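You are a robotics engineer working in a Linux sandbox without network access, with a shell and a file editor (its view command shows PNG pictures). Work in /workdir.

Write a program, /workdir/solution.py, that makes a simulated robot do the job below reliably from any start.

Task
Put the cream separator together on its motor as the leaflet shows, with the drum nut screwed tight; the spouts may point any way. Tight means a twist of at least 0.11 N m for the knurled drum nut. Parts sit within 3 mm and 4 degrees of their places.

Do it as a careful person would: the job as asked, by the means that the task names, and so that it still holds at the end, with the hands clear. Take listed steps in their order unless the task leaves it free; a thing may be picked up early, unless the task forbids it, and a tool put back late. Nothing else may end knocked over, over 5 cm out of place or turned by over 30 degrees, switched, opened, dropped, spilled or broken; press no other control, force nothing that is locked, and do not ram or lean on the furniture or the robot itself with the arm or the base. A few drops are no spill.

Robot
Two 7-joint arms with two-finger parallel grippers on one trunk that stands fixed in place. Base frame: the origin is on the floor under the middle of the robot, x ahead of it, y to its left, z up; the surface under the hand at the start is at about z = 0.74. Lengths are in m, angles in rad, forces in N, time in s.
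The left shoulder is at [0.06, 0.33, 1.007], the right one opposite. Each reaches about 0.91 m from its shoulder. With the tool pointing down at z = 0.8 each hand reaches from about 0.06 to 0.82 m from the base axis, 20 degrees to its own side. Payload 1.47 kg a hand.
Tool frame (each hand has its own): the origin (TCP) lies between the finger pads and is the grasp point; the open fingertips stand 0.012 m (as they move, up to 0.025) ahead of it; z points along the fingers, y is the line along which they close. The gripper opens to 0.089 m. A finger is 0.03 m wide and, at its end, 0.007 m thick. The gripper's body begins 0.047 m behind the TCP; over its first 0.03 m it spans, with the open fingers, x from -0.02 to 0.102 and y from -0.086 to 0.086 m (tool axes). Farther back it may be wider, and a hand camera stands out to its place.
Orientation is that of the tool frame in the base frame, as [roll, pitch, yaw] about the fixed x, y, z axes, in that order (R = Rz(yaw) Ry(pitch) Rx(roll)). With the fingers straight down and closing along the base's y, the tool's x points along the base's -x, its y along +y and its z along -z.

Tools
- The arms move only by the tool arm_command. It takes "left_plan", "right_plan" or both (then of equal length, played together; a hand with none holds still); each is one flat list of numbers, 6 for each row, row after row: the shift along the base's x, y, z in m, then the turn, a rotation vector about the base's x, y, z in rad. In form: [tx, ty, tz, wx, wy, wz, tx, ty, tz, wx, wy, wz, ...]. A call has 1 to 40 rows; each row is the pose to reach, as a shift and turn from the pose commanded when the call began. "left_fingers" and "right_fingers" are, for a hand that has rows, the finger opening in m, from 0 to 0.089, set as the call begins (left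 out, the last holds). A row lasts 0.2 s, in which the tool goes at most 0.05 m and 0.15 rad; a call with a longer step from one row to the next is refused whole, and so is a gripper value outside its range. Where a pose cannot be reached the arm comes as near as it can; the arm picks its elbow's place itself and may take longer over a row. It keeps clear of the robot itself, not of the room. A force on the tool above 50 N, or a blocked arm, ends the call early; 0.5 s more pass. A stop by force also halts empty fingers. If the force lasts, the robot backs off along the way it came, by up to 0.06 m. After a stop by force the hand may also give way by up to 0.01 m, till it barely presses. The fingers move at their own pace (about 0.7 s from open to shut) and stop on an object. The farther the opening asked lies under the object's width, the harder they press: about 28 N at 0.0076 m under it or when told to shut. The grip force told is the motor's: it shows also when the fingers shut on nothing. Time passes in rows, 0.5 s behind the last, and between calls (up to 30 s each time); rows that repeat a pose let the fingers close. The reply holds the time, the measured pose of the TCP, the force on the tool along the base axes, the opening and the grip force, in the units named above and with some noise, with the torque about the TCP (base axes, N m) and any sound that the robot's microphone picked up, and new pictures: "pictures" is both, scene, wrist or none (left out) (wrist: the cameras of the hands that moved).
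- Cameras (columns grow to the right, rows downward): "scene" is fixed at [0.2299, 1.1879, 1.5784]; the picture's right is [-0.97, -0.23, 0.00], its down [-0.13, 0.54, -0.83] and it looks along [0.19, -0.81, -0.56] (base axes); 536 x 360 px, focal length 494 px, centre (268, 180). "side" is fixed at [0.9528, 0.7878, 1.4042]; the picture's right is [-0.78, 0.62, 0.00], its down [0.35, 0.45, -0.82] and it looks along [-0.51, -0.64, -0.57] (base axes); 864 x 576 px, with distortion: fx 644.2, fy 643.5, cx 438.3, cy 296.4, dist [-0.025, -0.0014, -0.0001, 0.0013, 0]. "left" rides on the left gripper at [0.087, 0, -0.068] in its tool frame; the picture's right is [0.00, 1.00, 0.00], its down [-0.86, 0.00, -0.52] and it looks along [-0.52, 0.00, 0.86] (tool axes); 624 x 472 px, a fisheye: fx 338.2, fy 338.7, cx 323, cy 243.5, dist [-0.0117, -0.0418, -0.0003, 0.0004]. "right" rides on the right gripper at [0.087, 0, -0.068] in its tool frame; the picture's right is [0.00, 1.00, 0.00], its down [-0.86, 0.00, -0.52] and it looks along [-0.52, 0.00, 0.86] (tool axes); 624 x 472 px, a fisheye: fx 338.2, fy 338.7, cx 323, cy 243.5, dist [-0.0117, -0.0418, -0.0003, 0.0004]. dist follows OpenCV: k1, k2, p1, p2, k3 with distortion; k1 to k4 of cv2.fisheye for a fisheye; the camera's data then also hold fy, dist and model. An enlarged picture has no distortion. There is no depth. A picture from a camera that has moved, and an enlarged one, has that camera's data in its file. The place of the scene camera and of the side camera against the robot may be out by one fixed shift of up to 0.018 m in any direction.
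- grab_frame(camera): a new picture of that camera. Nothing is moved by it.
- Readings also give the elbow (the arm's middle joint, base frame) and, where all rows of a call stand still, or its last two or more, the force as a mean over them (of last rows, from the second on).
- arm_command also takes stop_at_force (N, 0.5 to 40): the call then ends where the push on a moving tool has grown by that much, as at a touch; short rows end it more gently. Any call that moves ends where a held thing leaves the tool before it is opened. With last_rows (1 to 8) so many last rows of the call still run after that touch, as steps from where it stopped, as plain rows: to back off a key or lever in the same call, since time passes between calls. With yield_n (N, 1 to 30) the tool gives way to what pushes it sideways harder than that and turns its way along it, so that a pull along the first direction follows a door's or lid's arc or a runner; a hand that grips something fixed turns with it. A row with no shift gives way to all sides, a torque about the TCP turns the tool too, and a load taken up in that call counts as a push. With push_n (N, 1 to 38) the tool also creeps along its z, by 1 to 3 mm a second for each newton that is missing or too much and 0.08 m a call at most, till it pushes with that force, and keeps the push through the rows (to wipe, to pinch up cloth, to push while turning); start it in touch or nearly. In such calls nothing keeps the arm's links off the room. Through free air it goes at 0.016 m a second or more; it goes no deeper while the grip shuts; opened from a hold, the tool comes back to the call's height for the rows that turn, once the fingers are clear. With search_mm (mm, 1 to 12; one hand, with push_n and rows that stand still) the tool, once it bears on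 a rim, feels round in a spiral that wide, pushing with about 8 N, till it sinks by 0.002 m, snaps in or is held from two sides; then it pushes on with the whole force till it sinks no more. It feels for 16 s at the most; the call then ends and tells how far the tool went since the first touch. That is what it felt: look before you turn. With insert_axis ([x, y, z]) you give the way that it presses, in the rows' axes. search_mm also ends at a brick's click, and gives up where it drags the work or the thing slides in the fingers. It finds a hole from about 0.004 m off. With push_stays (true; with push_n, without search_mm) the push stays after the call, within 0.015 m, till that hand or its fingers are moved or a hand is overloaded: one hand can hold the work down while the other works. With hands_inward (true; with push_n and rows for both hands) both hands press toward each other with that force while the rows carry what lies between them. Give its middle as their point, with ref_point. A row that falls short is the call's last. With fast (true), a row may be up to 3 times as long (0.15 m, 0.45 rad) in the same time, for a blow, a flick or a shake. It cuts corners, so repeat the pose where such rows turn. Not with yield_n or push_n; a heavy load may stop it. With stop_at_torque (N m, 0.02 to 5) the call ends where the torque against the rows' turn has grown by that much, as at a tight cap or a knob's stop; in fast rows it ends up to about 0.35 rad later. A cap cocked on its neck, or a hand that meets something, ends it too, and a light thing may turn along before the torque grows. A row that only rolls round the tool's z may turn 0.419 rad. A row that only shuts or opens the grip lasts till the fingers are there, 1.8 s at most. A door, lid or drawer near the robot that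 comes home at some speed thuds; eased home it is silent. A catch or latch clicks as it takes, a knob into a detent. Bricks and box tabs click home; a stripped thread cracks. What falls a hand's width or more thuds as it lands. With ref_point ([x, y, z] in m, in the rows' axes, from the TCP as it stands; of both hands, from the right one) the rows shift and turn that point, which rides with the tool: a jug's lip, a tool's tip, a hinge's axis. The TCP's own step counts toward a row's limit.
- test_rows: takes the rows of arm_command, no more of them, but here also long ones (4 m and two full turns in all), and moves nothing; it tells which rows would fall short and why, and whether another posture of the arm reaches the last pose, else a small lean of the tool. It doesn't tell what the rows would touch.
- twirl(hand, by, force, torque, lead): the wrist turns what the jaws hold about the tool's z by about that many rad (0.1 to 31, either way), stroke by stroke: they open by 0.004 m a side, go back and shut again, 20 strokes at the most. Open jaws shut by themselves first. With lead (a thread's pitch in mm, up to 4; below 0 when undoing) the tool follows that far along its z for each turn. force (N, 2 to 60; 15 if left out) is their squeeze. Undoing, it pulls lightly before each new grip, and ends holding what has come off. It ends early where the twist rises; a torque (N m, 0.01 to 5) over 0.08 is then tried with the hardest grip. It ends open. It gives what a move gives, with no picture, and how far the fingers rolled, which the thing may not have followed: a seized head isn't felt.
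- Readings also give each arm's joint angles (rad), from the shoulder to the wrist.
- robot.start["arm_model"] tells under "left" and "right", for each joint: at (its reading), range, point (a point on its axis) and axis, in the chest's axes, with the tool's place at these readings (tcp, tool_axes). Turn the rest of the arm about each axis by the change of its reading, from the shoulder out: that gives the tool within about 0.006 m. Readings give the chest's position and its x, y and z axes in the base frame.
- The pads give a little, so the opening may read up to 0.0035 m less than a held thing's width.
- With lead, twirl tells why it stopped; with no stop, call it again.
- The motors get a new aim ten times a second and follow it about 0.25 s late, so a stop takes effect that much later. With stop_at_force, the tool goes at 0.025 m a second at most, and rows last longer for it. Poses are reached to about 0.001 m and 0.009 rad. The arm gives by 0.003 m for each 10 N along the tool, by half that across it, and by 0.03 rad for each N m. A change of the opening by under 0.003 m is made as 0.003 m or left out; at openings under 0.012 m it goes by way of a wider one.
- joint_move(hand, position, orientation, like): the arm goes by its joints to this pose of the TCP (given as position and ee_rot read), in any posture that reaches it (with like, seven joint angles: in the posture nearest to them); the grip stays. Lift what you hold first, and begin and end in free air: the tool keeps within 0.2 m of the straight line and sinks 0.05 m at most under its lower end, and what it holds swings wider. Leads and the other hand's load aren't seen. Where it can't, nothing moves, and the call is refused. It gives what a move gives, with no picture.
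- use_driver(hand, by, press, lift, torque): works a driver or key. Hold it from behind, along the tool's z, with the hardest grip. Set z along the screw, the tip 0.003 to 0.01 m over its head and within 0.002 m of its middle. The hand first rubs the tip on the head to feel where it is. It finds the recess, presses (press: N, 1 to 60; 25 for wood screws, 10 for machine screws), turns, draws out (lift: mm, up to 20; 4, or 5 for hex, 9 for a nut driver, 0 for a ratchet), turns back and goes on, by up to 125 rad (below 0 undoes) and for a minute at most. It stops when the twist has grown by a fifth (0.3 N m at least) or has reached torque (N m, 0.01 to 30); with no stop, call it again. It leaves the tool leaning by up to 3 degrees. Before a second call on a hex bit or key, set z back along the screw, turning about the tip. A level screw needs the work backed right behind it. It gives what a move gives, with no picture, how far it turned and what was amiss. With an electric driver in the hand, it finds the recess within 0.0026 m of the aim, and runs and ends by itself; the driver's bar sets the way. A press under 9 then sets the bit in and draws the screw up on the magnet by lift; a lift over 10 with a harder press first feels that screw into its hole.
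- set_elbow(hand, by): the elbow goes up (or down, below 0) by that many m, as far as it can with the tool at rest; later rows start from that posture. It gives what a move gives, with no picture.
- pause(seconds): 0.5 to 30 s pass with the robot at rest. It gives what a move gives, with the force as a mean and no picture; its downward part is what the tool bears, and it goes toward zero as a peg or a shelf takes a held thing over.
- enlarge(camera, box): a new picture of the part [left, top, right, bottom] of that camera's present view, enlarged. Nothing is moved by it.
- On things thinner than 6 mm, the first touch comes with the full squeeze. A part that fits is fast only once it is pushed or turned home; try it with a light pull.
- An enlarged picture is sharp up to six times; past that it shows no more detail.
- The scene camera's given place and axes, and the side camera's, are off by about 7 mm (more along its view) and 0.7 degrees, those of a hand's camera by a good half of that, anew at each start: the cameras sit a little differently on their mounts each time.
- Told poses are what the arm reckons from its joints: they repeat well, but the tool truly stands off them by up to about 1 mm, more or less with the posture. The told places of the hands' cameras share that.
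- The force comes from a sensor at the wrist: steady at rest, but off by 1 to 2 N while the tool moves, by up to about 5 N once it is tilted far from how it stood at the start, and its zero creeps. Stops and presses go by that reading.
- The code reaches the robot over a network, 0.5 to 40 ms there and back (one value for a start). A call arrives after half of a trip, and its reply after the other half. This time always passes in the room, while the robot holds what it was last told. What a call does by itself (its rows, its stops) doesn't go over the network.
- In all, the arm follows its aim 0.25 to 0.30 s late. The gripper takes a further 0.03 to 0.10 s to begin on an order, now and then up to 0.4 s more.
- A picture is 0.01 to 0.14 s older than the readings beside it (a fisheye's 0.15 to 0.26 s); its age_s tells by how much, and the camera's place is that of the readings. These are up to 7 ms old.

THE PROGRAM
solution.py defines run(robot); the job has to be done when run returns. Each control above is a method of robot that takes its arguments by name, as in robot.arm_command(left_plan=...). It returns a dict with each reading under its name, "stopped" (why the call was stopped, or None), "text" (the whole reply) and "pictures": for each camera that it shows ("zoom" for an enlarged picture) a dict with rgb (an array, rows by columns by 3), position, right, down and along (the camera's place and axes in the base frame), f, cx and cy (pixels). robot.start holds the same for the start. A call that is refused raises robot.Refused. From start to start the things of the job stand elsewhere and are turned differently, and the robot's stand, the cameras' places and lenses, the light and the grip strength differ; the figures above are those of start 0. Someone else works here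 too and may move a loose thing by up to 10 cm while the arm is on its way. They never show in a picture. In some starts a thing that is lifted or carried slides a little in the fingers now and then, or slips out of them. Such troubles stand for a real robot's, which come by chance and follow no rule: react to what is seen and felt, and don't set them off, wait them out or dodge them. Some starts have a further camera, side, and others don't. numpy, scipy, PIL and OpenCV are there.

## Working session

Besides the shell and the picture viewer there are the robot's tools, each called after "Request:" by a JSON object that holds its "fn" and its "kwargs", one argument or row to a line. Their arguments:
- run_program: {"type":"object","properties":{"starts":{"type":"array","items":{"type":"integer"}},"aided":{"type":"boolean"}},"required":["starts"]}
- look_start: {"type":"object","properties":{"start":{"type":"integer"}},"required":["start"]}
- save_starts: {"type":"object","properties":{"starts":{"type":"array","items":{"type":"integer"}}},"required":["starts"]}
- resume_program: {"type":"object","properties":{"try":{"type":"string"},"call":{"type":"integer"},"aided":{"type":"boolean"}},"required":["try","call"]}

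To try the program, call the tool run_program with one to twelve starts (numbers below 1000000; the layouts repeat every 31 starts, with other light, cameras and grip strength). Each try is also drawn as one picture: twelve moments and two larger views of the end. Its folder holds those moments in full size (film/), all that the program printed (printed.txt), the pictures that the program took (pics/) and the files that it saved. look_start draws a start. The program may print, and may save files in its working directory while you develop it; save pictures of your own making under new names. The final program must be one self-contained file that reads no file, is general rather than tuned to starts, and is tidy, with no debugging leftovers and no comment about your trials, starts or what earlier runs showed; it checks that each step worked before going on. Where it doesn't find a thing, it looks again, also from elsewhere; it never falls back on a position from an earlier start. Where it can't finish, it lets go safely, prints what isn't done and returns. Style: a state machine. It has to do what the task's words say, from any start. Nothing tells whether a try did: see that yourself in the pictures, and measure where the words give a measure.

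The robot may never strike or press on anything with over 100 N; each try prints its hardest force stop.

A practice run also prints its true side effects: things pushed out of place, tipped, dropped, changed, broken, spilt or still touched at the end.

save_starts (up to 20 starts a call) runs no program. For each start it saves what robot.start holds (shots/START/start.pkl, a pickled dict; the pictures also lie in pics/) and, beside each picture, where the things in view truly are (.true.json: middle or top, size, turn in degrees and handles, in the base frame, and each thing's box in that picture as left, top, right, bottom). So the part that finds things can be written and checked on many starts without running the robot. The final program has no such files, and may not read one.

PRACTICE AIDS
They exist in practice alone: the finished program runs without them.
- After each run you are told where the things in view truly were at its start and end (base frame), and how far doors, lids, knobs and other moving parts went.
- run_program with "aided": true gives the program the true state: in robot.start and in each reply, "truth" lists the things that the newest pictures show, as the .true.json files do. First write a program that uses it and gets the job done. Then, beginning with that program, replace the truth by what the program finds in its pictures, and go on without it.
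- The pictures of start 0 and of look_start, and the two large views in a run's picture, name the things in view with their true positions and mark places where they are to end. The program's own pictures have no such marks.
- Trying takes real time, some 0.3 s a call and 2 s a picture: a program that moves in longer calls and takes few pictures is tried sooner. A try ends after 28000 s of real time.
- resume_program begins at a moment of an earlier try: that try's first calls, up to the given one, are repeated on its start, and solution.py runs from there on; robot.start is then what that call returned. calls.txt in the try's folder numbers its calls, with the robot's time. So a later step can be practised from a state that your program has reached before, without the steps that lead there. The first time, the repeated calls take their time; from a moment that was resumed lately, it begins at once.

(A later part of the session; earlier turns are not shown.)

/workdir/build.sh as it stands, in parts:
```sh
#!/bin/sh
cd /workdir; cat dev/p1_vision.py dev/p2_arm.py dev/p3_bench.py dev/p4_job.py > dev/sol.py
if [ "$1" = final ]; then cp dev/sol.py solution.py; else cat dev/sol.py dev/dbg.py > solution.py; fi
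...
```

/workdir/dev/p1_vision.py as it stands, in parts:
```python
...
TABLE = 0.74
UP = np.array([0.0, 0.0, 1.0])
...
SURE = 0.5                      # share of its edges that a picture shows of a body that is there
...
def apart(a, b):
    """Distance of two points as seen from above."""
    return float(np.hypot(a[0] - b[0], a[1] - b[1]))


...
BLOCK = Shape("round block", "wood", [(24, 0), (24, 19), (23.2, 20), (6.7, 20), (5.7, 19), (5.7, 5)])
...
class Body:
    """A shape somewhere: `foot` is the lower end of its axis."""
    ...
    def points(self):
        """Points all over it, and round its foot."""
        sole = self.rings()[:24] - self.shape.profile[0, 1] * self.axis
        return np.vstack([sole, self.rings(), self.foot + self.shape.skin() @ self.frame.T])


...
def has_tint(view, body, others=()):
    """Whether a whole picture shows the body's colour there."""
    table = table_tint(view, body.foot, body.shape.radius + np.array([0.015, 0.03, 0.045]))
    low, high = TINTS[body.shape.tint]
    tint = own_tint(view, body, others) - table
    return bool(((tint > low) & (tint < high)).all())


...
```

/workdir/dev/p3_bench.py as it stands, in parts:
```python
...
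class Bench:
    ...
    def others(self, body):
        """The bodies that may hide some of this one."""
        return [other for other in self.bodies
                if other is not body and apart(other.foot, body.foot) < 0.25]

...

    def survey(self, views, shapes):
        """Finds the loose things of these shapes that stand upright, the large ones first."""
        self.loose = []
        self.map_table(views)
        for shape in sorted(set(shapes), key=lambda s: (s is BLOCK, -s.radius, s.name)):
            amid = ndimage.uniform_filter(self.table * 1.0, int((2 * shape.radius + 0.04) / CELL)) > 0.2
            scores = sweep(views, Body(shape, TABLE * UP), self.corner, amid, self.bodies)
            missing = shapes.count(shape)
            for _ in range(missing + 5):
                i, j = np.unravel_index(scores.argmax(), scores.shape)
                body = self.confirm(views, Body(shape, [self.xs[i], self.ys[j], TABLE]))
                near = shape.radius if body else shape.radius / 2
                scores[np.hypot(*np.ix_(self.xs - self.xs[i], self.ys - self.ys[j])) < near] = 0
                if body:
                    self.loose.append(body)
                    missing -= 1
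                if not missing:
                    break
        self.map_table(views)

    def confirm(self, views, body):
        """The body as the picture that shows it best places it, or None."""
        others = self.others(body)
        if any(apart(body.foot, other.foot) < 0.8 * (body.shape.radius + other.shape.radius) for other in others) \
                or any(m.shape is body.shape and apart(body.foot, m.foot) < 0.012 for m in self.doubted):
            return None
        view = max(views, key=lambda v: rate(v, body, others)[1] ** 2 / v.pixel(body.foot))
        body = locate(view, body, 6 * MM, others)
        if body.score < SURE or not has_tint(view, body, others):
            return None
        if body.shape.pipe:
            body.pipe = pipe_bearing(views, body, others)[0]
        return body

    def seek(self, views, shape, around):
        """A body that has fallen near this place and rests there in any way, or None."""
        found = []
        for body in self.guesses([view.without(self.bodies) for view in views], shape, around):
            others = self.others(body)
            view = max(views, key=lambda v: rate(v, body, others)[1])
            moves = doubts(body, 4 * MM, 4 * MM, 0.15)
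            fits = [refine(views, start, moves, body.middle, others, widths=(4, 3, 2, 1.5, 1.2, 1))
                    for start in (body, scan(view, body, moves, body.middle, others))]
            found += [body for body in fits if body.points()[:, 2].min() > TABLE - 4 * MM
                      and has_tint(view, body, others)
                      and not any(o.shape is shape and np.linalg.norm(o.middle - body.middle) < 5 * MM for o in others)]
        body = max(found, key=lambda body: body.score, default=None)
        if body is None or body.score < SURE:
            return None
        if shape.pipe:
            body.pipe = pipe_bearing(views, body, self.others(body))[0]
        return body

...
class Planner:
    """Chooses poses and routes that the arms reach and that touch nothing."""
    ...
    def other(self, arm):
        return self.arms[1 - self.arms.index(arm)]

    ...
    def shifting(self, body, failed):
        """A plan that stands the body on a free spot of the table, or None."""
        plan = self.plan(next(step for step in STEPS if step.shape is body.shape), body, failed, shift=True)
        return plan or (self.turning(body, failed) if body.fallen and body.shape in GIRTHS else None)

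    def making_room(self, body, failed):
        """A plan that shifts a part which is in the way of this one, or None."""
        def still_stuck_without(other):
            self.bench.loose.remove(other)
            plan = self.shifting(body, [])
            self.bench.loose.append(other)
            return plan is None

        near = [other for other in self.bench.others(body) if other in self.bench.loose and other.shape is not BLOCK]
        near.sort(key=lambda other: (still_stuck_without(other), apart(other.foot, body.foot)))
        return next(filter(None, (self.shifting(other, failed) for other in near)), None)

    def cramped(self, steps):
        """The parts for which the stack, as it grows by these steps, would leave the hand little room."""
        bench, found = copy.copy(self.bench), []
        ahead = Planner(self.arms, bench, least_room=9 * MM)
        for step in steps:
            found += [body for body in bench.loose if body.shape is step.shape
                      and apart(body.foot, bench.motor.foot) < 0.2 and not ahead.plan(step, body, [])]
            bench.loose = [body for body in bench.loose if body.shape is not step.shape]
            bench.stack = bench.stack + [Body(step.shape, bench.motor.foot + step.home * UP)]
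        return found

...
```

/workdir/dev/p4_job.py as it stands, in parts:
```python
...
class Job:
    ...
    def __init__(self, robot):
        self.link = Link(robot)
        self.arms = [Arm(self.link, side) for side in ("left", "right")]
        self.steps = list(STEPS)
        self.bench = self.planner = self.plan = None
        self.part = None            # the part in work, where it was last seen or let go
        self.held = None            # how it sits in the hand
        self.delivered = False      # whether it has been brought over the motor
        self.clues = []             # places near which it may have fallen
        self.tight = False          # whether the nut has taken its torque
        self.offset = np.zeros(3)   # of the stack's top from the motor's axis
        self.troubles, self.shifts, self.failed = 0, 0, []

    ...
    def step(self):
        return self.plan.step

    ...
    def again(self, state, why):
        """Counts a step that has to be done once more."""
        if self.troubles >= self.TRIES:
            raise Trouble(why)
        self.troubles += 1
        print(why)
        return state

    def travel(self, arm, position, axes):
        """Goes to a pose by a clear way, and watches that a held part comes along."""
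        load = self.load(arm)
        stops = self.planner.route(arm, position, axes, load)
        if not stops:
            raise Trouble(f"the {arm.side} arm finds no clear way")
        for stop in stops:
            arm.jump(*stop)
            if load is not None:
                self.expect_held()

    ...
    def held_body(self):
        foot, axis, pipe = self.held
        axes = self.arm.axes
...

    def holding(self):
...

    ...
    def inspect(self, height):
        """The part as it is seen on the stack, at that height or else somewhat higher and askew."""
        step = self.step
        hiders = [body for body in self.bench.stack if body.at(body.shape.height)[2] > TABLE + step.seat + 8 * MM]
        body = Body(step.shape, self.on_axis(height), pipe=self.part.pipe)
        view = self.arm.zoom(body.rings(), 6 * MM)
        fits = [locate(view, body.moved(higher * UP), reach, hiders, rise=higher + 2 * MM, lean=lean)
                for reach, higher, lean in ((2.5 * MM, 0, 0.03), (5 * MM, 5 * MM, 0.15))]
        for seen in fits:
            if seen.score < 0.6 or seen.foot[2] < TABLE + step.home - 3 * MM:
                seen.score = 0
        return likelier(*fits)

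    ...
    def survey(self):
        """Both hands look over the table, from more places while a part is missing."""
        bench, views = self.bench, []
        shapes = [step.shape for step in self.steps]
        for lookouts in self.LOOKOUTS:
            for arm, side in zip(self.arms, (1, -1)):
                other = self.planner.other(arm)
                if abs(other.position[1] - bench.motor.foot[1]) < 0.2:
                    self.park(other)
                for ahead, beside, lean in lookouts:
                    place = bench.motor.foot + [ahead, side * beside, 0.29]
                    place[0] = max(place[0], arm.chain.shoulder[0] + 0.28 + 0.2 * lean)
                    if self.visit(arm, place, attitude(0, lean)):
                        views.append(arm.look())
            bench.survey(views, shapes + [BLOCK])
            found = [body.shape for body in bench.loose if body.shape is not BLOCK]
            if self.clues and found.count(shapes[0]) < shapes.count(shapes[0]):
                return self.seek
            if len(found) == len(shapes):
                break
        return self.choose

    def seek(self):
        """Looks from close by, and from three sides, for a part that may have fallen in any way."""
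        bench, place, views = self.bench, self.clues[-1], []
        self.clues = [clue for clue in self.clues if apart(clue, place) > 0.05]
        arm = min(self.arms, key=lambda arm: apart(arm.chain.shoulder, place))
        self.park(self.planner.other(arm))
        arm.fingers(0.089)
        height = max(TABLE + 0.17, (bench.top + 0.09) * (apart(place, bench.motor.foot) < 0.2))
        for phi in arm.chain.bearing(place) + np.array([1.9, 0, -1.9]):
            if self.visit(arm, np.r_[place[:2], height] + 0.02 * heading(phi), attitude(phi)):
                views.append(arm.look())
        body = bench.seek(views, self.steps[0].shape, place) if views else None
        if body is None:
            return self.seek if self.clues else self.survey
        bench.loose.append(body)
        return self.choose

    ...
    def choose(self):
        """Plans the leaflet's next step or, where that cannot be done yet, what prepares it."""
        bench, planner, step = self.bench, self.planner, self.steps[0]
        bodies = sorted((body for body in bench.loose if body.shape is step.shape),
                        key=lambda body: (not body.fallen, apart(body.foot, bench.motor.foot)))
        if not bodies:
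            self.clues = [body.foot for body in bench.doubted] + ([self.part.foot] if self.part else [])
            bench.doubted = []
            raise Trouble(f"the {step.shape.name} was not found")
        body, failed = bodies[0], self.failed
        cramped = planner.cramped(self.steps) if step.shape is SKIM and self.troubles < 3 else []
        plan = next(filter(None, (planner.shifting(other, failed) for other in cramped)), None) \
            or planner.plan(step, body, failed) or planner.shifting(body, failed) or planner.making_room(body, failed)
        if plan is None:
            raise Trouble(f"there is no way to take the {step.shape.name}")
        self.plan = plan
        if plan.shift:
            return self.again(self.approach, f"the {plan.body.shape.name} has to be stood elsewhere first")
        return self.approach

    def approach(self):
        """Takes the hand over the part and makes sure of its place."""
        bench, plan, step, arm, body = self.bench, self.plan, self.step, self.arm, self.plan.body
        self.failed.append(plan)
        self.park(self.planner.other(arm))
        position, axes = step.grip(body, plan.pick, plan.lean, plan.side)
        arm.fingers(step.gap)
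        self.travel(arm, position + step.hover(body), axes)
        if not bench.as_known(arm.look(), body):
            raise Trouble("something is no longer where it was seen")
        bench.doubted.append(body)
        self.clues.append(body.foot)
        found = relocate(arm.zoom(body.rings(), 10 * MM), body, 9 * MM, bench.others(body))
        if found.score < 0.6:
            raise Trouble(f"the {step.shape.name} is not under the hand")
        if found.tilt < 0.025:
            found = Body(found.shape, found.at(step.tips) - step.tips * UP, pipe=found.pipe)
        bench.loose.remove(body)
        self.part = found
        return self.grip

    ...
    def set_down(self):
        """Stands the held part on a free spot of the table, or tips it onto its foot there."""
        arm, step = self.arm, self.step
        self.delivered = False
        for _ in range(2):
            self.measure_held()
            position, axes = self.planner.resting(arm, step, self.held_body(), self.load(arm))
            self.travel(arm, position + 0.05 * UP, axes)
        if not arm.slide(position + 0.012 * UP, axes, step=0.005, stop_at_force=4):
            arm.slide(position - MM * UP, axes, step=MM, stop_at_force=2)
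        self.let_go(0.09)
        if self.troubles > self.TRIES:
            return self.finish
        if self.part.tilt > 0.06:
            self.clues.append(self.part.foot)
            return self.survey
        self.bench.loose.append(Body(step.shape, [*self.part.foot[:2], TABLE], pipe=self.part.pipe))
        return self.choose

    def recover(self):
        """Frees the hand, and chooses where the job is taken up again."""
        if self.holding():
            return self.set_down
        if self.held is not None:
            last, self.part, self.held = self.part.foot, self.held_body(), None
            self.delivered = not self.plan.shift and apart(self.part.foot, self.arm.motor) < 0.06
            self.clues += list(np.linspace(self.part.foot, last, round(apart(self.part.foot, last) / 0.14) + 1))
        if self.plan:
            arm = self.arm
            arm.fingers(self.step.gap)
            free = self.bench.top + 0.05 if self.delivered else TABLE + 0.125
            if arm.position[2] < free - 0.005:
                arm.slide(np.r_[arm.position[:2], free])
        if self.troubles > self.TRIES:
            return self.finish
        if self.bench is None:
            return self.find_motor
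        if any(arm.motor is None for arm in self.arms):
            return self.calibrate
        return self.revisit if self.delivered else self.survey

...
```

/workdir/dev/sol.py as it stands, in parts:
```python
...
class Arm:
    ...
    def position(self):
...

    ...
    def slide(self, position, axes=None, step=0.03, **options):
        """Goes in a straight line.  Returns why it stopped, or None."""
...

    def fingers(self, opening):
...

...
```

```bash
cd /workdir && sed -n 1,330p dev/p1_vision.py
```

```text
"""Puts the cream separator together on its motor, in the order of the leaflet.

Every part is a body of revolution.  The hand cameras find the parts by the
edges of their profiles, and a state machine picks, carries, seats and checks
them one by one.  Lengths are in metres and angles in radians unless marked.
"""
import copy
import itertools
from dataclasses import dataclass, fields

import cv2
import numpy as np
from scipy import ndimage, optimize, spatial
from scipy.spatial.transform import Rotation

MM = 0.001
TABLE = 0.74
UP = np.array([0.0, 0.0, 1.0])
CELL, TILE = 2.5 * MM, 24       # the search grid on the table, and the cells to a tile's side
SURE = 0.5                      # share of its edges that a picture shows of a body that is there
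PIPE_HEIGHT = 17 * MM           # of a pipe's middle over its spout's foot


def unit(v):
    return v / np.linalg.norm(v, axis=-1, keepdims=True)


def turn(vector):
    return Rotation.from_rotvec(vector).as_matrix()


def heading(angle):
    return np.array([np.cos(angle), np.sin(angle), 0.0])


def apart(a, b):
    """Distance of two points as seen from above."""
    return float(np.hypot(a[0] - b[0], a[1] - b[1]))


def grid(*axes):
    return np.stack(np.meshgrid(*axes, indexing="ij"), -1).reshape(-1, len(axes))


def span(reach, step):
    n = int(np.ceil(reach / step - 1e-9))
    return np.arange(-n, n + 1) * step


# ------------------------------------------------------------------ shapes

class Shape:
    """A body of revolution.  The profile, as (radius, height) in mm, runs up
    the outside and down the inside; `soft` names its corners that are round,
    and `pipe` is how far a pipe reaches out from its axis."""

    def __init__(self, name, tint, profile, soft=(), pipe=0):
        self.name, self.tint, self.soft, self.pipe = name, tint, soft, pipe * MM
        self.profile = np.array(profile, float) * MM
        self.radius, self.height = self.profile.max(0)
        step = np.diff(self.profile, axis=0)
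        self.normals = unit(np.c_[step[:, 1], -step[:, 0]])

    def outline(self, eye, spacing):
        """Points and tangents of the edges seen from `eye`, in its own frame."""
        points, tangents = [], []
        far, toward = np.hypot(eye[0], eye[1]) + 1e-9, np.arctan2(eye[1], eye[0])
        for i, (r, z) in enumerate(self.profile):
            a = np.linspace(0, 2 * np.pi, int(2 * np.pi * r / spacing), endpoint=False) + i
            if i in self.soft:
                before, after = (n[0] * (far * np.cos(a - toward) - r) + n[1] * (eye[2] - z)
                                 for n in (self.normals[i - 1], self.normals[i]))
                a = a[before * after < 0]
            points.append(np.c_[r * np.cos(a), r * np.sin(a), np.full(len(a), z)])
            tangents.append(np.c_[-np.sin(a), np.cos(a), np.zeros(len(a))])
        for low, high, n in zip(self.profile, self.profile[1:], self.normals):
            count = int(np.linalg.norm(high - low) / spacing)
            if n[0] < 0.1 or count == 0:
                continue
            grazing = (n[0] * low[0] - n[1] * (eye[2] - low[1])) / (n[0] * far)
            if abs(grazing) < 1:
                r, z = (low + np.outer((np.arange(count) + 0.5) / count, high - low)).T
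                for a in toward + np.arccos(grazing) * np.array([1, -1]):
                    points.append(np.outer(r, heading(a)) + np.outer(z, UP))
                    along = unit((high - low)[0] * heading(a) + (high - low)[1] * UP)
                    tangents.append(np.tile(along, (count, 1)))
        points, tangents = np.vstack(points), np.vstack(tangents)
        seen = ~self.hides(points, eye)
        return points[seen], tangents[seen]

    def hides(self, points, eye):
        """Which of the points this body hides from `eye`, in its own frame."""
        d = unit(eye - points)
        hidden = np.zeros(len(points), bool)
        for (r1, z1), (r2, z2) in zip(self.profile, self.profile[1:]):
            if z1 == z2:
                t = (z1 - points[:, 2]) / (d[:, 2] + 1e-12)
                r = np.hypot(*(points[:, :2] + t[:, None] * d[:, :2]).T)
                hidden |= (t > 0.4 * MM) & (r > min(r1, r2)) & (r < max(r1, r2))
                continue
            slope = (r2 - r1) / (z2 - z1)
            r = r1 + slope * (points[:, 2] - z1)
            a = d[:, 0] ** 2 + d[:, 1] ** 2 - (slope * d[:, 2]) ** 2 + 1e-12
            b = (points[:, :2] * d[:, :2]).sum(1) - r * slope * d[:, 2]
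            square = b * b - a * ((points[:, :2] ** 2).sum(1) - r * r)
            for sign in (1, -1):
                t = (sign * np.sqrt(np.maximum(square, 0)) - b) / a
                z = points[:, 2] + t * d[:, 2]
                hidden |= (square > 0) & (t > 0.4 * MM) & (z > min(z1, z2)) & (z < max(z1, z2))
        return hidden

    def skin(self, count=16):
        """Points spread over the faces, in its own frame."""
        area = (self.profile[:-1, 0] + self.profile[1:, 0]) \
            * np.linalg.norm(np.diff(self.profile, axis=0), axis=1)
        total = np.r_[0, np.cumsum(area)]
        share = (np.arange(count * count) + 0.5) / count ** 2 * total[-1]
        r, z = (np.interp(share, total, column) for column in self.profile.T)
        a = np.arange(len(r)) * 2.4
        return np.c_[r * np.cos(a), r * np.sin(a), z]

    def marks(self, spacing):
        """Points (radius, height) along the profile."""
        return np.vstack([np.linspace(a, b, int(np.linalg.norm(b - a) / spacing) + 2)
                          for a, b in zip(self.profile, self.profile[1:])])

    def roof(self, radii):
        """How high it rises at these distances from its axis."""
        r, z = self.marks(0.5 * MM).T
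        highest = np.full(int(self.radius / MM) + 2, -np.inf)
        np.maximum.at(highest, (r / MM).astype(int), z)
        return highest[np.minimum(radii / MM, len(highest) - 1).astype(int)]

    def resting_tilts(self):
        """The tilts at which it may lie on a flat top."""
        corners = np.vstack([self.profile, [0, self.height], [0, 0], [self.profile[0, 0], 0]])
        hull = spatial.ConvexHull(corners)
        long = np.linalg.norm(np.diff(corners[hull.simplices], axis=1)[:, 0], axis=1) > 8 * MM
        return {0.0, *np.round(np.arccos(-hull.equations[long & (hull.equations[:, 0] > -0.5), 1]), 2)}


MOTOR = Shape("motor", "pale", [
    (77, 0), (77, 6), (77.5, 12), (69.2, 48), (67, 55.4), (61, 60), (53, 60.3), (53, 92),
    (48.5, 92), (47, 90.4), (47, 60), (12, 60), (12, 64), (5, 64), (5, 84), (3.2, 88), (0, 88)],
    soft=(1, 2, 3, 4, 5, 14))
BRACKETS = np.array([(86, 28), (104, 9)]) * MM      # reach and height of the motor's feet
BASE = Shape("drum base", "pale", [
    (0, 0), (36, 0), (36, 7.4), (32.2, 8.2), (12.5, 8.6), (12.5, 23.8), (11.7, 24.7), (9, 24.7),
    (9.1, 73.8), (7.5, 75.7), (0, 75.7)], soft=(7,))
CONE = Shape("drum cone", "pale", [
    (12, 15.5), (30.7, 0), (13, 17.4), (13, 23), (12.2, 24.2), (10.6, 24.2), (9.5, 23.2),
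    (9.5, 15.2)])
HOOD = Shape("drum hood", "pale", [
    (35.6, 0), (35.6, 29), (15.5, 49.1), (15.5, 56), (14.7, 57.1), (10.6, 57.1), (9.5, 56.1),
    (9.5, 48.3)])
NUT = Shape("drum nut", "yellow", [
    (15.7, 0), (15.7, 12), (15, 13), (10.5, 13), (9.5, 12), (9.5, 1)])
SKIM = Shape("skim milk spout", "blue", [
    (58, 6.5), (58, 32), (56, 32), (55, 30.7), (55, 9), (41.5, 9), (41.3, 19), (39, 18.8),
    (39, 6)], pipe=125)
CREAM = Shape("cream spout", "yellow", [
    (58, 6.5), (58, 32), (56, 32), (55, 30.7), (55, 9), (31.5, 9), (31.3, 19), (29, 18.8),
    (29, 6)], pipe=107)
CHAMBER = Shape("float chamber", "pale", [
    (58, 6), (58, 10), (36.3, 10), (36.1, 34), (33.8, 34), (33, 32.6), (33, 10), (2.8, 10)])
FLOAT = Shape("float", "red", [(0, 0), (28.3, 0), (28.5, 11.6), (27, 13.1), (0, 13.1)])
HOPPER = Shape("milk hopper", "pale", [
    (41, 7), (75.1, 35.4), (75.1, 58), (73.8, 58), (73.8, 36.6), (40, 9.6), (10.8, 9.6),
    (10.2, 25.6), (7, 25.6), (5.8, 23.7), (5.8, 10)])
PLUG = Shape("hopper plug", "black", [
    (0, 0), (3.2, 0), (4.9, 2.3), (4.9, 14.5), (8, 14.5), (8, 18), (4.4, 18), (4.4, 45.5),
    (9, 45.5), (11, 47.7), (11, 61), (10.3, 62.5), (8.2, 64), (0, 64)],
    soft=(1, 2, 3, 6, 7, 8, 9, 10, 11, 12))
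BLOCK = Shape("round block", "wood", [(24, 0), (24, 19), (23.2, 20), (6.7, 20), (5.7, 19), (5.7, 5)])

# Bounds on redness, blueness and brightness, each as a logarithm against the table's.
TINTS = {"pale": ((-0.7, -0.25, -0.7), (0.0, 0.35, 1.5)),
         "yellow": ((-0.5, -1.8, -0.9), (0.25, -0.25, 1.5)),
         "blue": ((-1.3, 0.2, -0.9), (-0.3, 0.9, 1.0)),
         "red": ((0.05, -0.3, -0.2), (1.2, 0.35, 1.5)),
         "black": ((-0.6, -0.3, -2.0), (0.3, 0.35, -0.25)),
         "wood": ((-0.4, -0.35, -0.2), (-0.05, 0.05, 0.8))}


@dataclass(eq=False)
class Body:
    """A shape somewhere: `foot` is the lower end of its axis."""
    shape: Shape
    foot: np.ndarray
    axis: np.ndarray = None
    score: float = 0.0
    pipe: float = None

    def __post_init__(self):
        self.foot = np.array(self.foot, float)
        self.axis = UP if self.axis is None else unit(np.array(self.axis, float))

    @property
    def frame(self):
        x = unit(np.cross(np.eye(3)[np.argmin(np.abs(self.axis))], self.axis))
        return np.c_[x, np.cross(self.axis, x), self.axis]

    @property
    def tilt(self):
        return float(np.arccos(np.clip(self.axis[2], -1, 1)))

    @property
    def fallen(self):
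        """Whether it does not stand squarely on the table."""
        return self.tilt > 0.06 or self.foot[2] > TABLE + 3 * MM

    @property
    def middle(self):
        return self.at(self.shape.height / 2)

    def at(self, height):
        return self.foot + self.axis * height

    def moved(self, shift, twist=np.zeros(3), pivot=np.zeros(3)):
        rotation = turn(twist)
        return Body(self.shape, pivot + shift + rotation @ (self.foot - pivot),
                    rotation @ self.axis, self.score, self.pipe)

    def outline(self, eye, spacing):
        frame = self.frame
        points, tangents = self.shape.outline((eye - self.foot) @ frame, spacing)
        return self.foot + points @ frame.T, tangents @ frame.T

    def hides(self, points, eye):
        frame = self.frame
        return self.shape.hides((points - self.foot) @ frame, (eye - self.foot) @ frame)

    def rings(self, count=24):
        a = np.linspace(0, 2 * np.pi, count, endpoint=False)
        own = [np.c_[r * np.cos(a), r * np.sin(a), np.full(count, z)] for r, z in self.shape.profile]
        return self.foot + np.vstack(own) @ self.frame.T

    def points(self):
        """Points all over it, and round its foot."""
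        sole = self.rings()[:24] - self.shape.profile[0, 1] * self.axis
        return np.vstack([sole, self.rings(), self.foot + self.shape.skin() @ self.frame.T])


# ------------------------------------------------------------------ pictures

def fingertip(opening):
    """How far the fingertips stand ahead of the TCP."""
    return np.sqrt(0.055 ** 2 - (opening / 2 - 0.0085) ** 2) - 0.0297


def hand_boxes(opening):
    """Corners (low, high) in the tool frame of what a hand's camera sees of the hand."""
    w, tip = opening / 2, fingertip(opening)
    boxes = [((-0.03, -0.055, -0.15), (0.03, 0.055, -0.046))]
    for x, near, far, back, front in ((0.017, -0.001, 0.009, 0.042, -0.001),
                                      (0.011, 0.0, 0.017, 0.042, 0.007),
                                      (0.016, -0.01, 0.045, 0.11, 0.038)):
        boxes.append(((-x, w + near, tip - back), (x, w + far, tip - front)))
        boxes.append(((-x, -w - far, tip - back), (x, -w - near, tip - front)))
    return np.array(boxes)


class View:
    """A picture from a hand's camera.  `mount` corrects the told place of the
    camera: a shift and a turn in the camera's own axes."""
    BINS = 8

    def __init__(self, picture, tool, opening, mount):
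        self.picture, self.tool, self.opening = picture, tool, opening
        self.f, self.fy = picture["f"], picture.get("fy", picture["f"])
        self.middle = np.array([picture["cx"], picture["cy"]])
        self.fisheye = picture["dist"] if picture.get("model") == "fisheye" else None
        self.remount(mount)
        self.rgb = picture["rgb"]
        self.size = np.array(self.rgb.shape[1::-1])
        self.tone = cv2.GaussianBlur(np.sqrt(self.rgb.astype(np.float32) + 4), (0, 0), 0.7)
        self.grain = 0.02 + float(np.median(np.linalg.norm(self.gradient(1), axis=2)))
        self.maps = {}

    def gradient(self, across):
        return cv2.Sobel(self.tone, cv2.CV_32F, across, 1 - across) / 8

    def remount(self, mount):
        axes = np.array([self.picture[k] for k in ("right", "down", "along")], float).T
        self.eye = self.picture["position"] + axes @ mount[:3]
        self.axes = axes @ turn(mount[3:])

    def project(self, points):
        c = (np.atleast_2d(points) - self.eye) @ self.axes
        if self.fisheye is None:
            scale = 1 / np.maximum(c[:, 2], 1e-3)
        else:
            r = np.hypot(c[:, 0], c[:, 1]) + 1e-9
            t = np.arctan2(r, c[:, 2])
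            bent = t * np.polyval([*self.fisheye[::-1], 1], t * t)
            scale = np.where(t < 1.25, bent, 10) / r
        return self.middle + c[:, :2] * scale[:, None] * [self.f, self.fy]

    def pixel(self, point):
        """How much a pixel covers at a point."""
        return np.linalg.norm(point - self.eye) / self.f

    def shows(self, points, pixels):
        """Which points lie in the picture and are not behind the hand."""
        good = ((pixels > 3) & (pixels < self.size - 4)).all(1)
        if self.fisheye is not None:
            good &= np.linalg.norm(pixels - self.middle, axis=1) < 0.92 * self.f
        position, axes = self.tool
        eye = (self.eye - position) @ axes
        rays = (points - position) @ axes - eye + 1e-12
        for box in hand_boxes(self.opening):
            t = (box[:, None] - eye) / rays
            enter, leave = t.min(0).max(1), t.max(0).min(1)
            good &= ~((enter < leave) & (enter < 1) & (leave > 0))
        return good

    def edges(self, body, spacing, others=()):
        """The body's visible edge points, their pixels and their normals there,
        and what share of its outline they are."""
        points, tangents = body.outline(self.eye, spacing)
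        pixels = self.project(points)
        along = unit(self.project(points + 0.1 * MM * tangents) - pixels + 1e-12)
        good = self.shows(points, pixels)
        for other in others:
            good &= ~other.hides(points, self.eye)
        normals = np.c_[-along[:, 1], along[:, 0]]
        return points[good], pixels[good], normals[good], good.sum() / max(len(good), 1)

    def edge_maps(self, slack):
        """For each direction, how much an edge across it lies within `slack` pixels."""
```

```bash
cd /workdir && sed -n 330,640p dev/p1_vision.py
```

```text
        """For each direction, how much an edge across it lies within `slack` pixels."""
        slack = int(round(slack))
        if 0 not in self.maps:
            dx, dy = self.gradient(1), self.gradient(0)
            slopes = [np.linalg.norm(dx * float(np.cos(a)) + dy * float(np.sin(a)), axis=2)
                      for a in np.arange(self.BINS) * np.pi / self.BINS]
            maps = []
            for k, slope in enumerate(slopes):
                crest = slope - 0.6 * slopes[k - self.BINS // 2] \
                    - 0.5 * cv2.blur(slope, (9, 9)) - 0.5 * self.grain
                crest = np.maximum(crest, 0)
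                maps.append((255 * crest / (crest + 1.5 * self.grain) + 0.5).astype(np.uint8))
            self.maps[0] = np.array(maps)
        if slack not in self.maps:
            disc = cv2.getStructuringElement(cv2.MORPH_ELLIPSE, (2 * slack + 1,) * 2)
            self.maps[slack] = np.array([
                cv2.blur(cv2.dilate(m, disc), (slack | 1,) * 2) for m in self.maps[0]])
        return self.maps[slack]

    def without(self, bodies):
        """This view, blind to the edges that these bodies account for."""
        view, maps = copy.copy(self), self.edge_maps(0).copy()
        for body in bodies:
            others = [other for other in bodies if other is not body and apart(other.foot, body.foot) < 0.15]
            _, pixels, normals, _ = self.edges(body, 2 * self.pixel(body.foot), others)
            for pixel, k in zip((pixels + 0.5).astype(int).tolist(), self.bins(normals)):
                for near in (k - 1, k, (k + 1) % self.BINS):
                    cv2.circle(maps[near], pixel, 3, 0, -1)
        view.maps = {0: maps}
        return view

    def bins(self, normals):
        return np.round(np.arctan2(normals[:, 1], normals[:, 0]) / np.pi * self.BINS).astype(int) % self.BINS

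    def match(self, pixels, normals, slack):
        """Edge strength at pixels (..., n, 2) whose edges have these normals (n, 2)."""
        u = np.clip((pixels + 0.5).astype(np.int32), 0, self.size - 1)
        return self.edge_maps(slack)[self.bins(normals), u[..., 1], u[..., 0]] / np.float32(255)

    def nearest_edges(self, pixels, normals, width):
        """How far along each normal the likeliest edge lies, and how sure that is."""
        s = span(2 * width + 1.5, 0.5)
        along = np.c_[normals[:, 1], -normals[:, 0]]
        line = 0
        for k in (-1.5, 0, 1.5):
            q = ((pixels + k * along)[:, None] + s[:, None] * normals[:, None]).astype(np.float32)
            line = line + cv2.remap(self.tone, q[..., 0], q[..., 1], cv2.INTER_LINEAR,
                                    borderMode=cv2.BORDER_REPLICATE) / 3
        slope = np.linalg.norm(line[:, 4:] - line[:, :-4], axis=2) / 2
        before, here, after, s = slope[:, :-2], slope[:, 1:-1], slope[:, 2:], s[3:-3]
        peak = np.maximum(here - self.grain, 0) * ((here > before) & (here >= after))
        sure = peak / (peak + 3 * self.grain) * np.exp(-0.5 * (s / width) ** 2)
        best = (np.arange(len(pixels)), sure.argmax(1))
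        bend = np.maximum(2 * here[best] - before[best] - after[best], 1e-6)
        return s[best[1]] + np.clip(0.25 * (after[best] - before[best]) / bend, -0.25, 0.25), sure[best]

    def sample(self, image, points):
        u = np.clip((self.project(points) + 0.5).astype(int), 0, self.size - 1)
        return image[u[:, 1], u[:, 0]]

    def tints(self, points):
        """Redness, blueness and brightness at the points, as logarithms."""
        r, g, b = 2 * np.log(self.sample(self.tone, points)).T
        return np.c_[r - g, b - g, np.maximum(np.maximum(r, g), b)]

    def sees(self, points, others=()):
        good = self.shows(points, self.project(points))
        for other in others:
            good &= ~other.hides(points, self.eye)
        return good

    def cover(self, bodies):
        """The pixels that the bodies take up."""
        mask = np.zeros(self.rgb.shape[:2], np.uint8)
        for body in bodies:
            pixels = np.clip(self.project(body.rings()), -4000, 4000)
            cv2.fillConvexPoly(mask, cv2.convexHull(pixels.astype(np.int32)), 1)
        return mask


# ------------------------------------------------------------------ finding and fitting

def flow(view, points, moves, pivot):
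    """Pixel motion (n, 2, k) of the points for each of the moves (k, 6)."""
    here, tiny = view.project(points), 1e-3
    return np.stack([(view.project(points + tiny * (m[:3] + np.cross(m[3:], points - pivot))) - here)
                     / tiny for m in moves], -1)


def rate(view, body, others=()):
    """How well the picture bears out the body (0 to 1), and how much of it is in view."""
    pixel = view.pixel(body.foot)
    _, pixels, normals, share = view.edges(body, max(3 * pixel, 1 * MM), others)
    if len(pixels) < 8:
        return 0.0, 0.0
    return float(view.match(pixels, normals, 1).mean()), share


def scan(view, body, moves, pivot, others=()):
    """Tries poses on ever finer grids.  Each of the moves (k, 6), a shift and a
    turn about the pivot, is as large as the pose may be off in that way."""
    spacing = max(body.shape.radius / 14, 2 * view.pixel(body.foot))
    for _ in range(6):
        points, pixels, normals, _ = view.edges(body, spacing, others)
        if len(points) < 8:
            break
        motion = flow(view, points, moves, pivot)
        slopes = np.einsum("nik,ni->nk", motion, normals)
        squares, mix = np.linalg.eigh(slopes.T @ slopes / len(slopes))
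        moves, motion, reach = mix.T @ moves, motion @ mix, np.sqrt(2 * np.abs(squares)) + 1e-6
        step = 1.0
        while np.prod(2 * np.round(reach / step) + 1) > 5000:
            step *= 1.2
        amounts = grid(*[span(step * np.round(r / step), step) / r for r in reach])
        spots = pixels + (amounts @ motion.reshape(-1, len(moves)).T).reshape(len(amounts), -1, 2)
        scores = view.match(spots, normals, max(0.6 * step, 1)).mean(1) - 0.005 * (amounts ** 2).sum(1)
        body = body.moved(*np.split(amounts[scores.argmax()] @ moves, 2), pivot)
        if step == 1:
            break
        moves = moves * np.minimum(1, 2 * step / reach)[:, None]
    return body


def refine(views, body, moves, pivot, others=(), widths=(3, 2, 1.5, 1.2, 1)):
    """Pulls the body's edges onto those of the pictures.  Each of the moves (k, 6)
    is as large as the pose may be expected to be off in that way."""
    total = np.zeros(len(moves))
    for width in widths:
        marks = []
        for view in views:
            points, pixels, normals, _ = view.edges(body, max(3 * view.pixel(body.foot), 0.7 * MM), others)
            if len(points) >= 8:
                marks.append((*view.nearest_edges(pixels, normals, width),
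                              np.einsum("nik,ni->nk", flow(view, points, moves, pivot), normals)))
        if not marks:
            break
        gaps, sure, slopes = map(np.concatenate, zip(*marks))
        step = np.zeros(len(moves))
        for _ in range(3):
            weight = 0.1 * sure / (1 + ((gaps - slopes @ step) / (0.6 * width)) ** 2)
            step = np.linalg.solve(slopes.T @ (slopes * weight[:, None]) + np.eye(len(moves)),
                                   slopes.T @ (gaps * weight) - total)
        total += step
        body = body.moved(*np.split(step @ moves, 2), pivot)
    body = body.moved(np.zeros(3))
    scores, shares = np.array([rate(view, body, others) for view in views]).T
    body.score = float(scores @ shares / max(shares.sum(), 1e-9))
    return body


def likelier(near, far):
    """Of two fits, the one near what was expected, unless the other is clearly better."""
    return far if far.score > near.score + 0.04 else near


def fit(view, body, moves, pivot, others=()):
    return refine([view], scan(view, body, moves, pivot, others), moves, pivot, others)


def doubts(body, reach, rise, lean):
    """Moves by `reach` sideways, by `rise` up or down, and by `lean` of the body's axis."""
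    moves = np.vstack([np.diag([reach, reach, rise, 0, 0, 0])[:3], np.c_[np.zeros((2, 3)), lean * body.frame.T[:2]]])
    return moves[moves.any(1)]


def locate(view, body, reach, others=(), rise=0.7 * MM, lean=0.0):
    """The body near where it is expected."""
    return fit(view, body, doubts(body, reach, rise, lean), body.middle, others)


def relocate(view, body, reach, others=()):
    """A loose body near where it was seen before."""
    rise, lean = (4 * MM, 0.1) if body.fallen else (0.7 * MM, 0.02)
    return locate(view, body, reach, others, rise, lean)


def glance(view, body, shifts, slack):
    """Rough scores of the body when moved by each of the shifts, and how much of it is then in view."""
    there = body.moved(np.median(shifts, 0))
    points, tangents = there.outline(view.eye, max(body.shape.radius / 5, 4 * MM))
    along = unit(view.project(points + 0.1 * MM * tangents) - view.project(points) + 1e-12)
    spots = view.project((points - there.foot + body.foot + shifts[:, None]).reshape(-1, 3))
    spots = np.clip(spots, 0, view.size - 1).reshape(len(shifts), -1, 2)
    good = open_pixels(view)[spots[..., 1].astype(int), spots[..., 0].astype(int)]
    strength = view.match(spots, np.c_[-along[:, 1], along[:, 0]], slack / view.pixel(there.foot))
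    return (strength * good).mean(1), good.mean(1)


def sweep(views, body, corner, where, known):
    """Scores of the body when set down at the marked points of a grid on the table."""
    offsets = (grid(np.arange(TILE), np.arange(TILE)) - (TILE - 1) / 2) * CELL
    sums, weights = np.zeros((2,) + where.shape)
    tiles = np.argwhere(where.reshape(len(where) // TILE, TILE, -1, TILE).any((1, 3)))
    for view in views:
        free = (1 - view.cover(known)) * open_pixels(view)
        score, weight = np.zeros((2,) + sums.shape)
        for i, j in tiles:
            middle = corner + (np.array([i, j]) * TILE + (TILE - 1) / 2) * CELL
            there = body.moved(np.r_[middle - body.foot[:2], 0])
            pixel = view.pixel(there.foot)
            around = view.project(there.foot)[0]
            if pixel > 2 * MM or (around < -40).any() or (around > view.size + 40).any():
                continue
            points, tangents = there.outline(view.eye, max(body.shape.radius / 5, 3 * MM))
            pixels = view.project(points)
            along = unit(view.project(points + 0.1 * MM * tangents) - pixels + 1e-12)
            motion = flow(view, points, np.eye(6)[:2], there.foot)
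            spots = pixels + (offsets @ motion.reshape(-1, 2).T).reshape(len(offsets), -1, 2)
            u = np.clip((spots + 0.5).astype(np.int32), 0, view.size - 1)
            good = free[u[..., 1], u[..., 0]]
            strength = view.match(spots, np.c_[-along[:, 1], along[:, 0]], max(1.3 * MM / pixel, 1))
            cell = np.s_[i * TILE:(i + 1) * TILE, j * TILE:(j + 1) * TILE]
            share = good.mean(1)
            score[cell] = ((strength * good).mean(1) / np.maximum(share, 0.7)).reshape(TILE, TILE)
            weight[cell] = (share ** 3 * (MM / pixel) ** 3).reshape(TILE, TILE)
        sums += ndimage.maximum_filter(score, 3) * weight
        weights += weight
    return where * sums / np.maximum(weights, 0.1)


def table_tint(view, around, radii):
    points = np.array([[*around[:2], TABLE]]) + np.vstack(
        [r * heading(a) for r in radii for a in np.arange(40) * np.pi / 20])
    good = view.sees(points)
    return np.median(view.tints(points[good] if good.any() else points), 0)


def own_tint(view, body, others=()):
    points = body.foot + body.shape.skin() @ body.frame.T
    good = view.sees(points, [body, *others])
    return np.median(view.tints(points[good] if good.any() else points), 0)


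def has_tint(view, body, others=()):
    """Whether a whole picture shows the body's colour there."""
    table = table_tint(view, body.foot, body.shape.radius + np.array([0.015, 0.03, 0.045]))
    low, high = TINTS[body.shape.tint]
    tint = own_tint(view, body, others) - table
    return bool(((tint > low) & (tint < high)).all())


def pipe_bearing(views, body, others=()):
    """Which way a spout's pipe points, from where its colour goes on outside
    the ring, and how clearly the pictures show that (0 to 1)."""
    angles, radii = np.arange(120) * np.pi / 60, np.linspace(0.075, body.shape.pipe - 0.005, 8)
    points = body.at(PIPE_HEIGHT) + np.vstack([np.outer(radii, heading(a)) for a in angles])
    alike, looks = np.zeros((2, len(points)))
    for view in views:
        if rate(view, body, others)[1] > 0.4 and has_tint(view, body, others):
            unlike = (view.tints(points) - own_tint(view, body, others))[:, :2]
            seen = view.sees(points, [body, *others])
            alike += seen * np.exp(-(unlike ** 2).sum(1) / 0.35 ** 2)
            looks += seen
    alike = (alike / np.maximum(looks, 1)).reshape(len(angles), -1).mean(1)
    alike = ndimage.gaussian_filter1d(alike, 1.5, mode="wrap")
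    return float(angles[alike.argmax()]), float(alike.max())


def calibrate(views, motor):
    """The camera's mount, and the motor's place as this arm reckons it, from
    enlarged pictures of the motor taken from several sides and heights."""
    seen = [locate(view, motor, 16 * MM, rise=7 * MM, lean=0.01) for view in views]
    good = [(view, body) for view, body in zip(views, seen) if body.score > SURE]
    if len(good) < 4:
        return None
    views, seen = zip(*good)
    doubt = np.array([4, 4, 4, 7, 7, 7, 15, 15]) * MM
    guess = np.zeros(8)
    for width in (2, 2, 1.5):
        marks = []
        for view, body in zip(views, seen):
            points, pixels, normals, _ = view.edges(body, 5 * view.pixel(body.foot))
            gaps, sure = view.nearest_edges(pixels, normals, width)
            marks.append((points - body.foot, pixels + gaps[:, None] * normals, normals * sure[:, None]))

        def misses(guess):
            out = [3 * guess / doubt]
            for view, (points, pixels, normals) in zip(views, marks):
                view.remount(guess[:6])
                there = view.project(motor.foot + [*guess[6:], 0] + points)
                out.append(((there - pixels) * normals).sum(1))
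            return np.concatenate(out)

        guess = optimize.least_squares(misses, guess, x_scale=doubt, loss="soft_l1", f_scale=2).x
        misses(guess)
        found = motor.moved(np.r_[guess[6:], 0])
        seen = [refine([view], found, np.eye(6)[:3] * MM, found.foot, widths=(5, 3, 2)) for view in views]
    return guess[:6], found.foot


def open_pixels(view):
    """The pixels that look past the hand."""
    if "open" not in view.maps:
        mask = np.zeros(view.rgb.shape[:2], np.uint8)
        mask[3:-3, 3:-3] = 1
        if view.fisheye is not None:
            rows, columns = np.indices(mask.shape)
            mask[np.hypot(columns - view.middle[0], rows - view.middle[1]) > 0.92 * view.f] = 0
        position, axes = view.tool
        for box in hand_boxes(view.opening):
            points = grid(*np.linspace(*box, 6).T) @ axes.T + position
            points = points[unit(points - view.eye) @ view.axes[:, 2] > 0.35]
            if len(points) > 2:
                cv2.fillConvexPoly(mask, cv2.convexHull(view.project(points).astype(np.int32)), 0)
        view.maps["open"] = mask
    return view.maps["open"]
```

```bash
cd /workdir && cp -r dev dev_019 && python3 - <<'EOF'
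import re
p='dev/p3_bench.py'; s=open(p).read()
s=s.replace('''    def survey(self, views, shapes):
        """Finds the loose things of these shapes that stand upright, the large ones first."""''','''    def survey(self, views, shapes, least):
        """Finds the loose things of these shapes that stand upright and score at least so, the large ones first."""''')
s=s.replace("body = self.confirm(views, Body(shape, [self.xs[i], self.ys[j], TABLE]))","body = self.confirm(views, Body(shape, [self.xs[i], self.ys[j], TABLE]), least)")
s=s.replace("def confirm(self, views, body):","def confirm(self, views, body, least):")
s=s.replace("        if body.score < SURE or not has_tint(view, body, others):\n            return None\n        if body.shape.pipe:","        if body.score < least or not has_tint(view, body, others):\n            return None\n        if body.shape.pipe:")
s=s.replace("        if body is None or body.score < SURE:\n            return None\n        if shape.pipe:","        if body is None or body.score < CLEAR:\n            return None\n        if shape.pipe:")
old=s[s.index("    def making_room(self"):s.index("    def cramped(self")]
new='''    def making_room(self, body, failed):
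        """A plan that shifts a part which is in the way of this one, or None."""
        bench = copy.copy(self.bench)
        near = [other for other in bench.others(body) if other in bench.loose and other.shape is not BLOCK]
        near.sort(key=lambda other: apart(other.foot, body.foot) - other.shape.radius)
        for gone in [*([other] for other in near), near]:
            bench.loose = [other for other in self.bench.loose if other not in gone]
            if Planner(self.arms, bench).shifting(body, []):
                plan = next(filter(None, (self.shifting(other, failed) for other in gone)), None)
                if plan:
                    return plan
        return None

'''
s=s.replace(old,new)
open(p,'w').write(s)

p='dev/p1_vision.py'; s=open(p).read()
s=s.replace('''SURE = 0.5                      # share of its edges that a picture shows of a body that is there
''','''SURE = 0.5                      # share of its edges that a picture shows of a body that is where expected
CLEAR = 0.6                     # the same for a body that might be anywhere
''')
open(p,'w').write(s)

p='dev/p4_job.py'; s=open(p).read()
s=s.replace("bench.survey(views, shapes + [BLOCK])","bench.survey(views, shapes + [BLOCK], SURE if lookouts is self.LOOKOUTS[-1] else CLEAR)")
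s=s.replace("if seen.score < 0.6 or","if seen.score < CLEAR or").replace("if found.score < 0.6:","if found.score < CLEAR:")
s=s.replace('''        self.clues = []             # places near which it may have fallen
''','''        self.clues = []             # places near which it may have fallen
        self.sought = None          # the body that seek found last
''')
s=s.replace('''        body = bench.seek(views, self.steps[0].shape, place) if views else None
        if body is None:
            return self.seek if self.clues else self.survey
        bench.loose.append(body)
''','''        self.sought = bench.seek(views, self.steps[0].shape, place) if views else None
        if self.sought is None:
            return self.seek if self.clues else self.survey
        bench.loose.append(self.sought)
''')
s=s.replace('''            or planner.plan(step, body, failed) or planner.shifting(body, failed) or planner.making_room(body, failed)
        if plan is None:
''','''            or planner.plan(step, body, failed) or planner.shifting(body, failed)
        if plan is None and body is not self.sought:
            bench.loose.remove(body)
            self.doubt(body)
            return self.again(self.seek, f"the {step.shape.name} seems to be shut in")
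        plan = plan or planner.making_room(body, failed)
        if plan is None:
''')
s=s.replace('''        bench.doubted.append(body)
        self.clues.append(body.foot)
        found =''','''        self.doubt(body)
        found =''')
s=s.replace('''    def travel(self, arm, position, axes):''','''    def doubt(self, body):
        """Sees to it that only a look from close by takes this body for real again."""
        self.bench.doubted.append(body)
        self.clues.append(body.foot)

    def travel(self, arm, position, axes):''')
old=s[s.index("    def recover(self):"):s.index("        if self.troubles > self.TRIES:\n            return self.finish\n        if self.bench is None")]
new='''    def recover(self):
        """Frees the hand, and chooses where the job is taken up again."""
        if self.held is not None and not self.holding():
            last, self.part, self.held = self.part.foot, self.held_body(), None
            self.delivered = not self.plan.shift and apart(self.part.foot, self.arm.motor) < 0.06
            self.clues += list(np.linspace(self.part.foot, last, round(apart(self.part.foot, last) / 0.14) + 1))
        if self.plan:
            arm, lowest = self.arm, self.arm.position[2] - 0.03
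            if self.held is None:
                arm.fingers(self.step.gap)
            else:
                lowest = self.held_body().points()[:, 2].min()
            rise = (self.bench.top + 0.02 if self.delivered else TABLE + 0.095) - lowest
            if rise > 0.005:
                arm.slide(arm.position + rise * UP)
        if self.holding():
            return self.set_down
'''
s=s.replace(old,new)
open(p,'w').write(s)
EOF
./build.sh && grep -n "survey(" dev/t_*.py dev/e8.py | head; cat dev/t_plan.py | head -80
```

```text
dev/e8.py:33:            job.find_motor(); job.calibrate(); job.survey()
import sys,time; sys.path.insert(0,'/workdir')
from sol import *; from tl import *
NAMES={'drum base':BASE,'drum cone':CONE,'drum hood':HOOD,'skim milk spout':SKIM,'cream spout':CREAM,'float chamber':CHAMBER,'float':FLOAT,'milk hopper':HOPPER,'hopper plug':PLUG,'knurled drum nut':NUT,'round block':BLOCK}
def tbodies(T):
    o=[]
    for t in T:
        if t['name'] not in NAMES: continue
        c=np.array(t['centre'][:2]); b=Body(NAMES[t['name']],[0,0,t['foot_top_z'][0]])
        if 'spout' in t['name']:
            a=np.radians(t['yaw']); c=c-np.array([np.cos(a),np.sin(a)])*(t['size'][0]-0.117)/2; b.pipe=a
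        b.foot[:2]=c; o.append(b)
    return o
class R:
    def __init__(s,n): s.start=start(n)
def setq(arm,q):
    p,A,_,_=arm.chain.forward(q); r=arm.link.readings; r[arm.side+'_position']=p; r[arm.side+'_ee_rot']=Rotation.from_matrix(A).as_euler('xyz'); r[arm.side+'_joint angles']=q
LEGS=[0]
def jump(s,p,A,q): LEGS[0]+=1; setq(s,q)
Arm.jump=jump
def setup(n):
    j=Job(R(n)); m=find([a.view(a.lens) for a in j.arms],MOTOR); f=np.r_[np.round((m.foot[:2]-[0.035,0.025])/0.05)*0.05+[0.035,0.025],TABLE]
    j.bench=B=Bench(Body(MOTOR,f)); j.planner=Planner(j.arms,B); B.loose=tbodies(truth(n)); B.sides=(f[1]-0.61,f[1]+0.63); B.back[:]=f[0]+0.42; B.table[B.xs<f[0]-0.25]=False; B.table[B.xs>f[0]+0.245]=False; B.back[np.abs(B.ys-f[1])<0.33]=f[0]+0.245
    for a in j.arms: a.motor=f
    return j
def rest(j):
    p=j.plan; a=p.arm; st=p.step
    pos,ax=j.planner.resting(a,st,j.held_body(),j.load(a)); j.travel(a,pos+0.05*UP,ax); hb=j.held_body(); j.held=None; j.rested=hb
    j.bench.loose.append(Body(st.shape,[*hb.foot[:2],TABLE],pipe=hb.pipe)); return hb.foot
def play(j):
    B=j.bench; f=B.motor.foot; o=[]
    for a in j.arms: j.park(a)
    while j.steps:
      try:
        j.choose(); p=j.plan; st=p.step; b=p.body
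        a=p.arm; j.park(j.planner.other(a)); pos,ax=st.grip(b,p.pick,p.lean,p.side); a.link.readings[a.side+'_opening']=st.gap; LEGS[0]=0
        j.travel(a,pos+st.hover(b),ax); room=B.clearance(a.chain.balls(a.chain.solve(pos,ax),st.gap),[b]); B.loose.remove(b); j.hold(b.moved(st.hover(b))); a.link.readings[a.side+'_opening']=st.width
        if p.shift: o.append('SHIFT %s %s%g/%.1f -> %s'%(st.shape.name,a.side[0],p.lean,p.cost,(rest(j)-f)[:2].round(2))); continue
        j.carry(); hb=j.held_body(); j.held=None
        o.append('%s:%s%g/%.1f%s'%(st.shape.name.split()[-1][:4],a.side[0],p.lean,p.cost,'(%.0f)'%(room*1e3) if room<0.02 else ''))
        if st.shape in (NUT,PLUG):
            u=j.planner.upright(st,Body(st.shape,f+st.guided*UP)); a=u.arm; phi=u.place; o.append('U'+a.side[0])
            if st.shape is NUT:
                j.park(a); br=j.planner.other(a); bs=j.planner.brakes(br); br.link.readings[br.side+'_opening']=0; t,ax,out=bs[0]; j.travel(br,t+0.06*out,ax); setq(br,br.chain.solve(t,ax))
                pos,ax=st.grip(Body(NUT,f+st.seat*UP),phi,0); j.travel(a,pos+0.05*UP,ax); o.append('B%d'%len(bs)); setq(br,br.chain.solve(t+0.06*out,br.axes))
        B.stack.append(Body(st.shape,f+st.home*UP,pipe=hb.pipe)); j.steps.pop(0); j.troubles=0
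      except (Trouble,IndexError) as e:
        st=j.steps.pop(0); o.append('**%s %r**'%(st.shape.name,e)); j.held=None; j.troubles=0
        B.loose=[x for x in B.loose if x.shape is not st.shape or st.shape is CONE]
    return o
if __name__=='__main__':
  import sol; sol.print=lambda *a:None
  for n in map(int,sys.argv[1:]):
    j=setup(n); t0=time.time(); o=play(j)
    print(n,j.bench.motor.foot[:2].round(3),' '.join(o),'%.0fs'%(time.time()-t0),flush=True)
```

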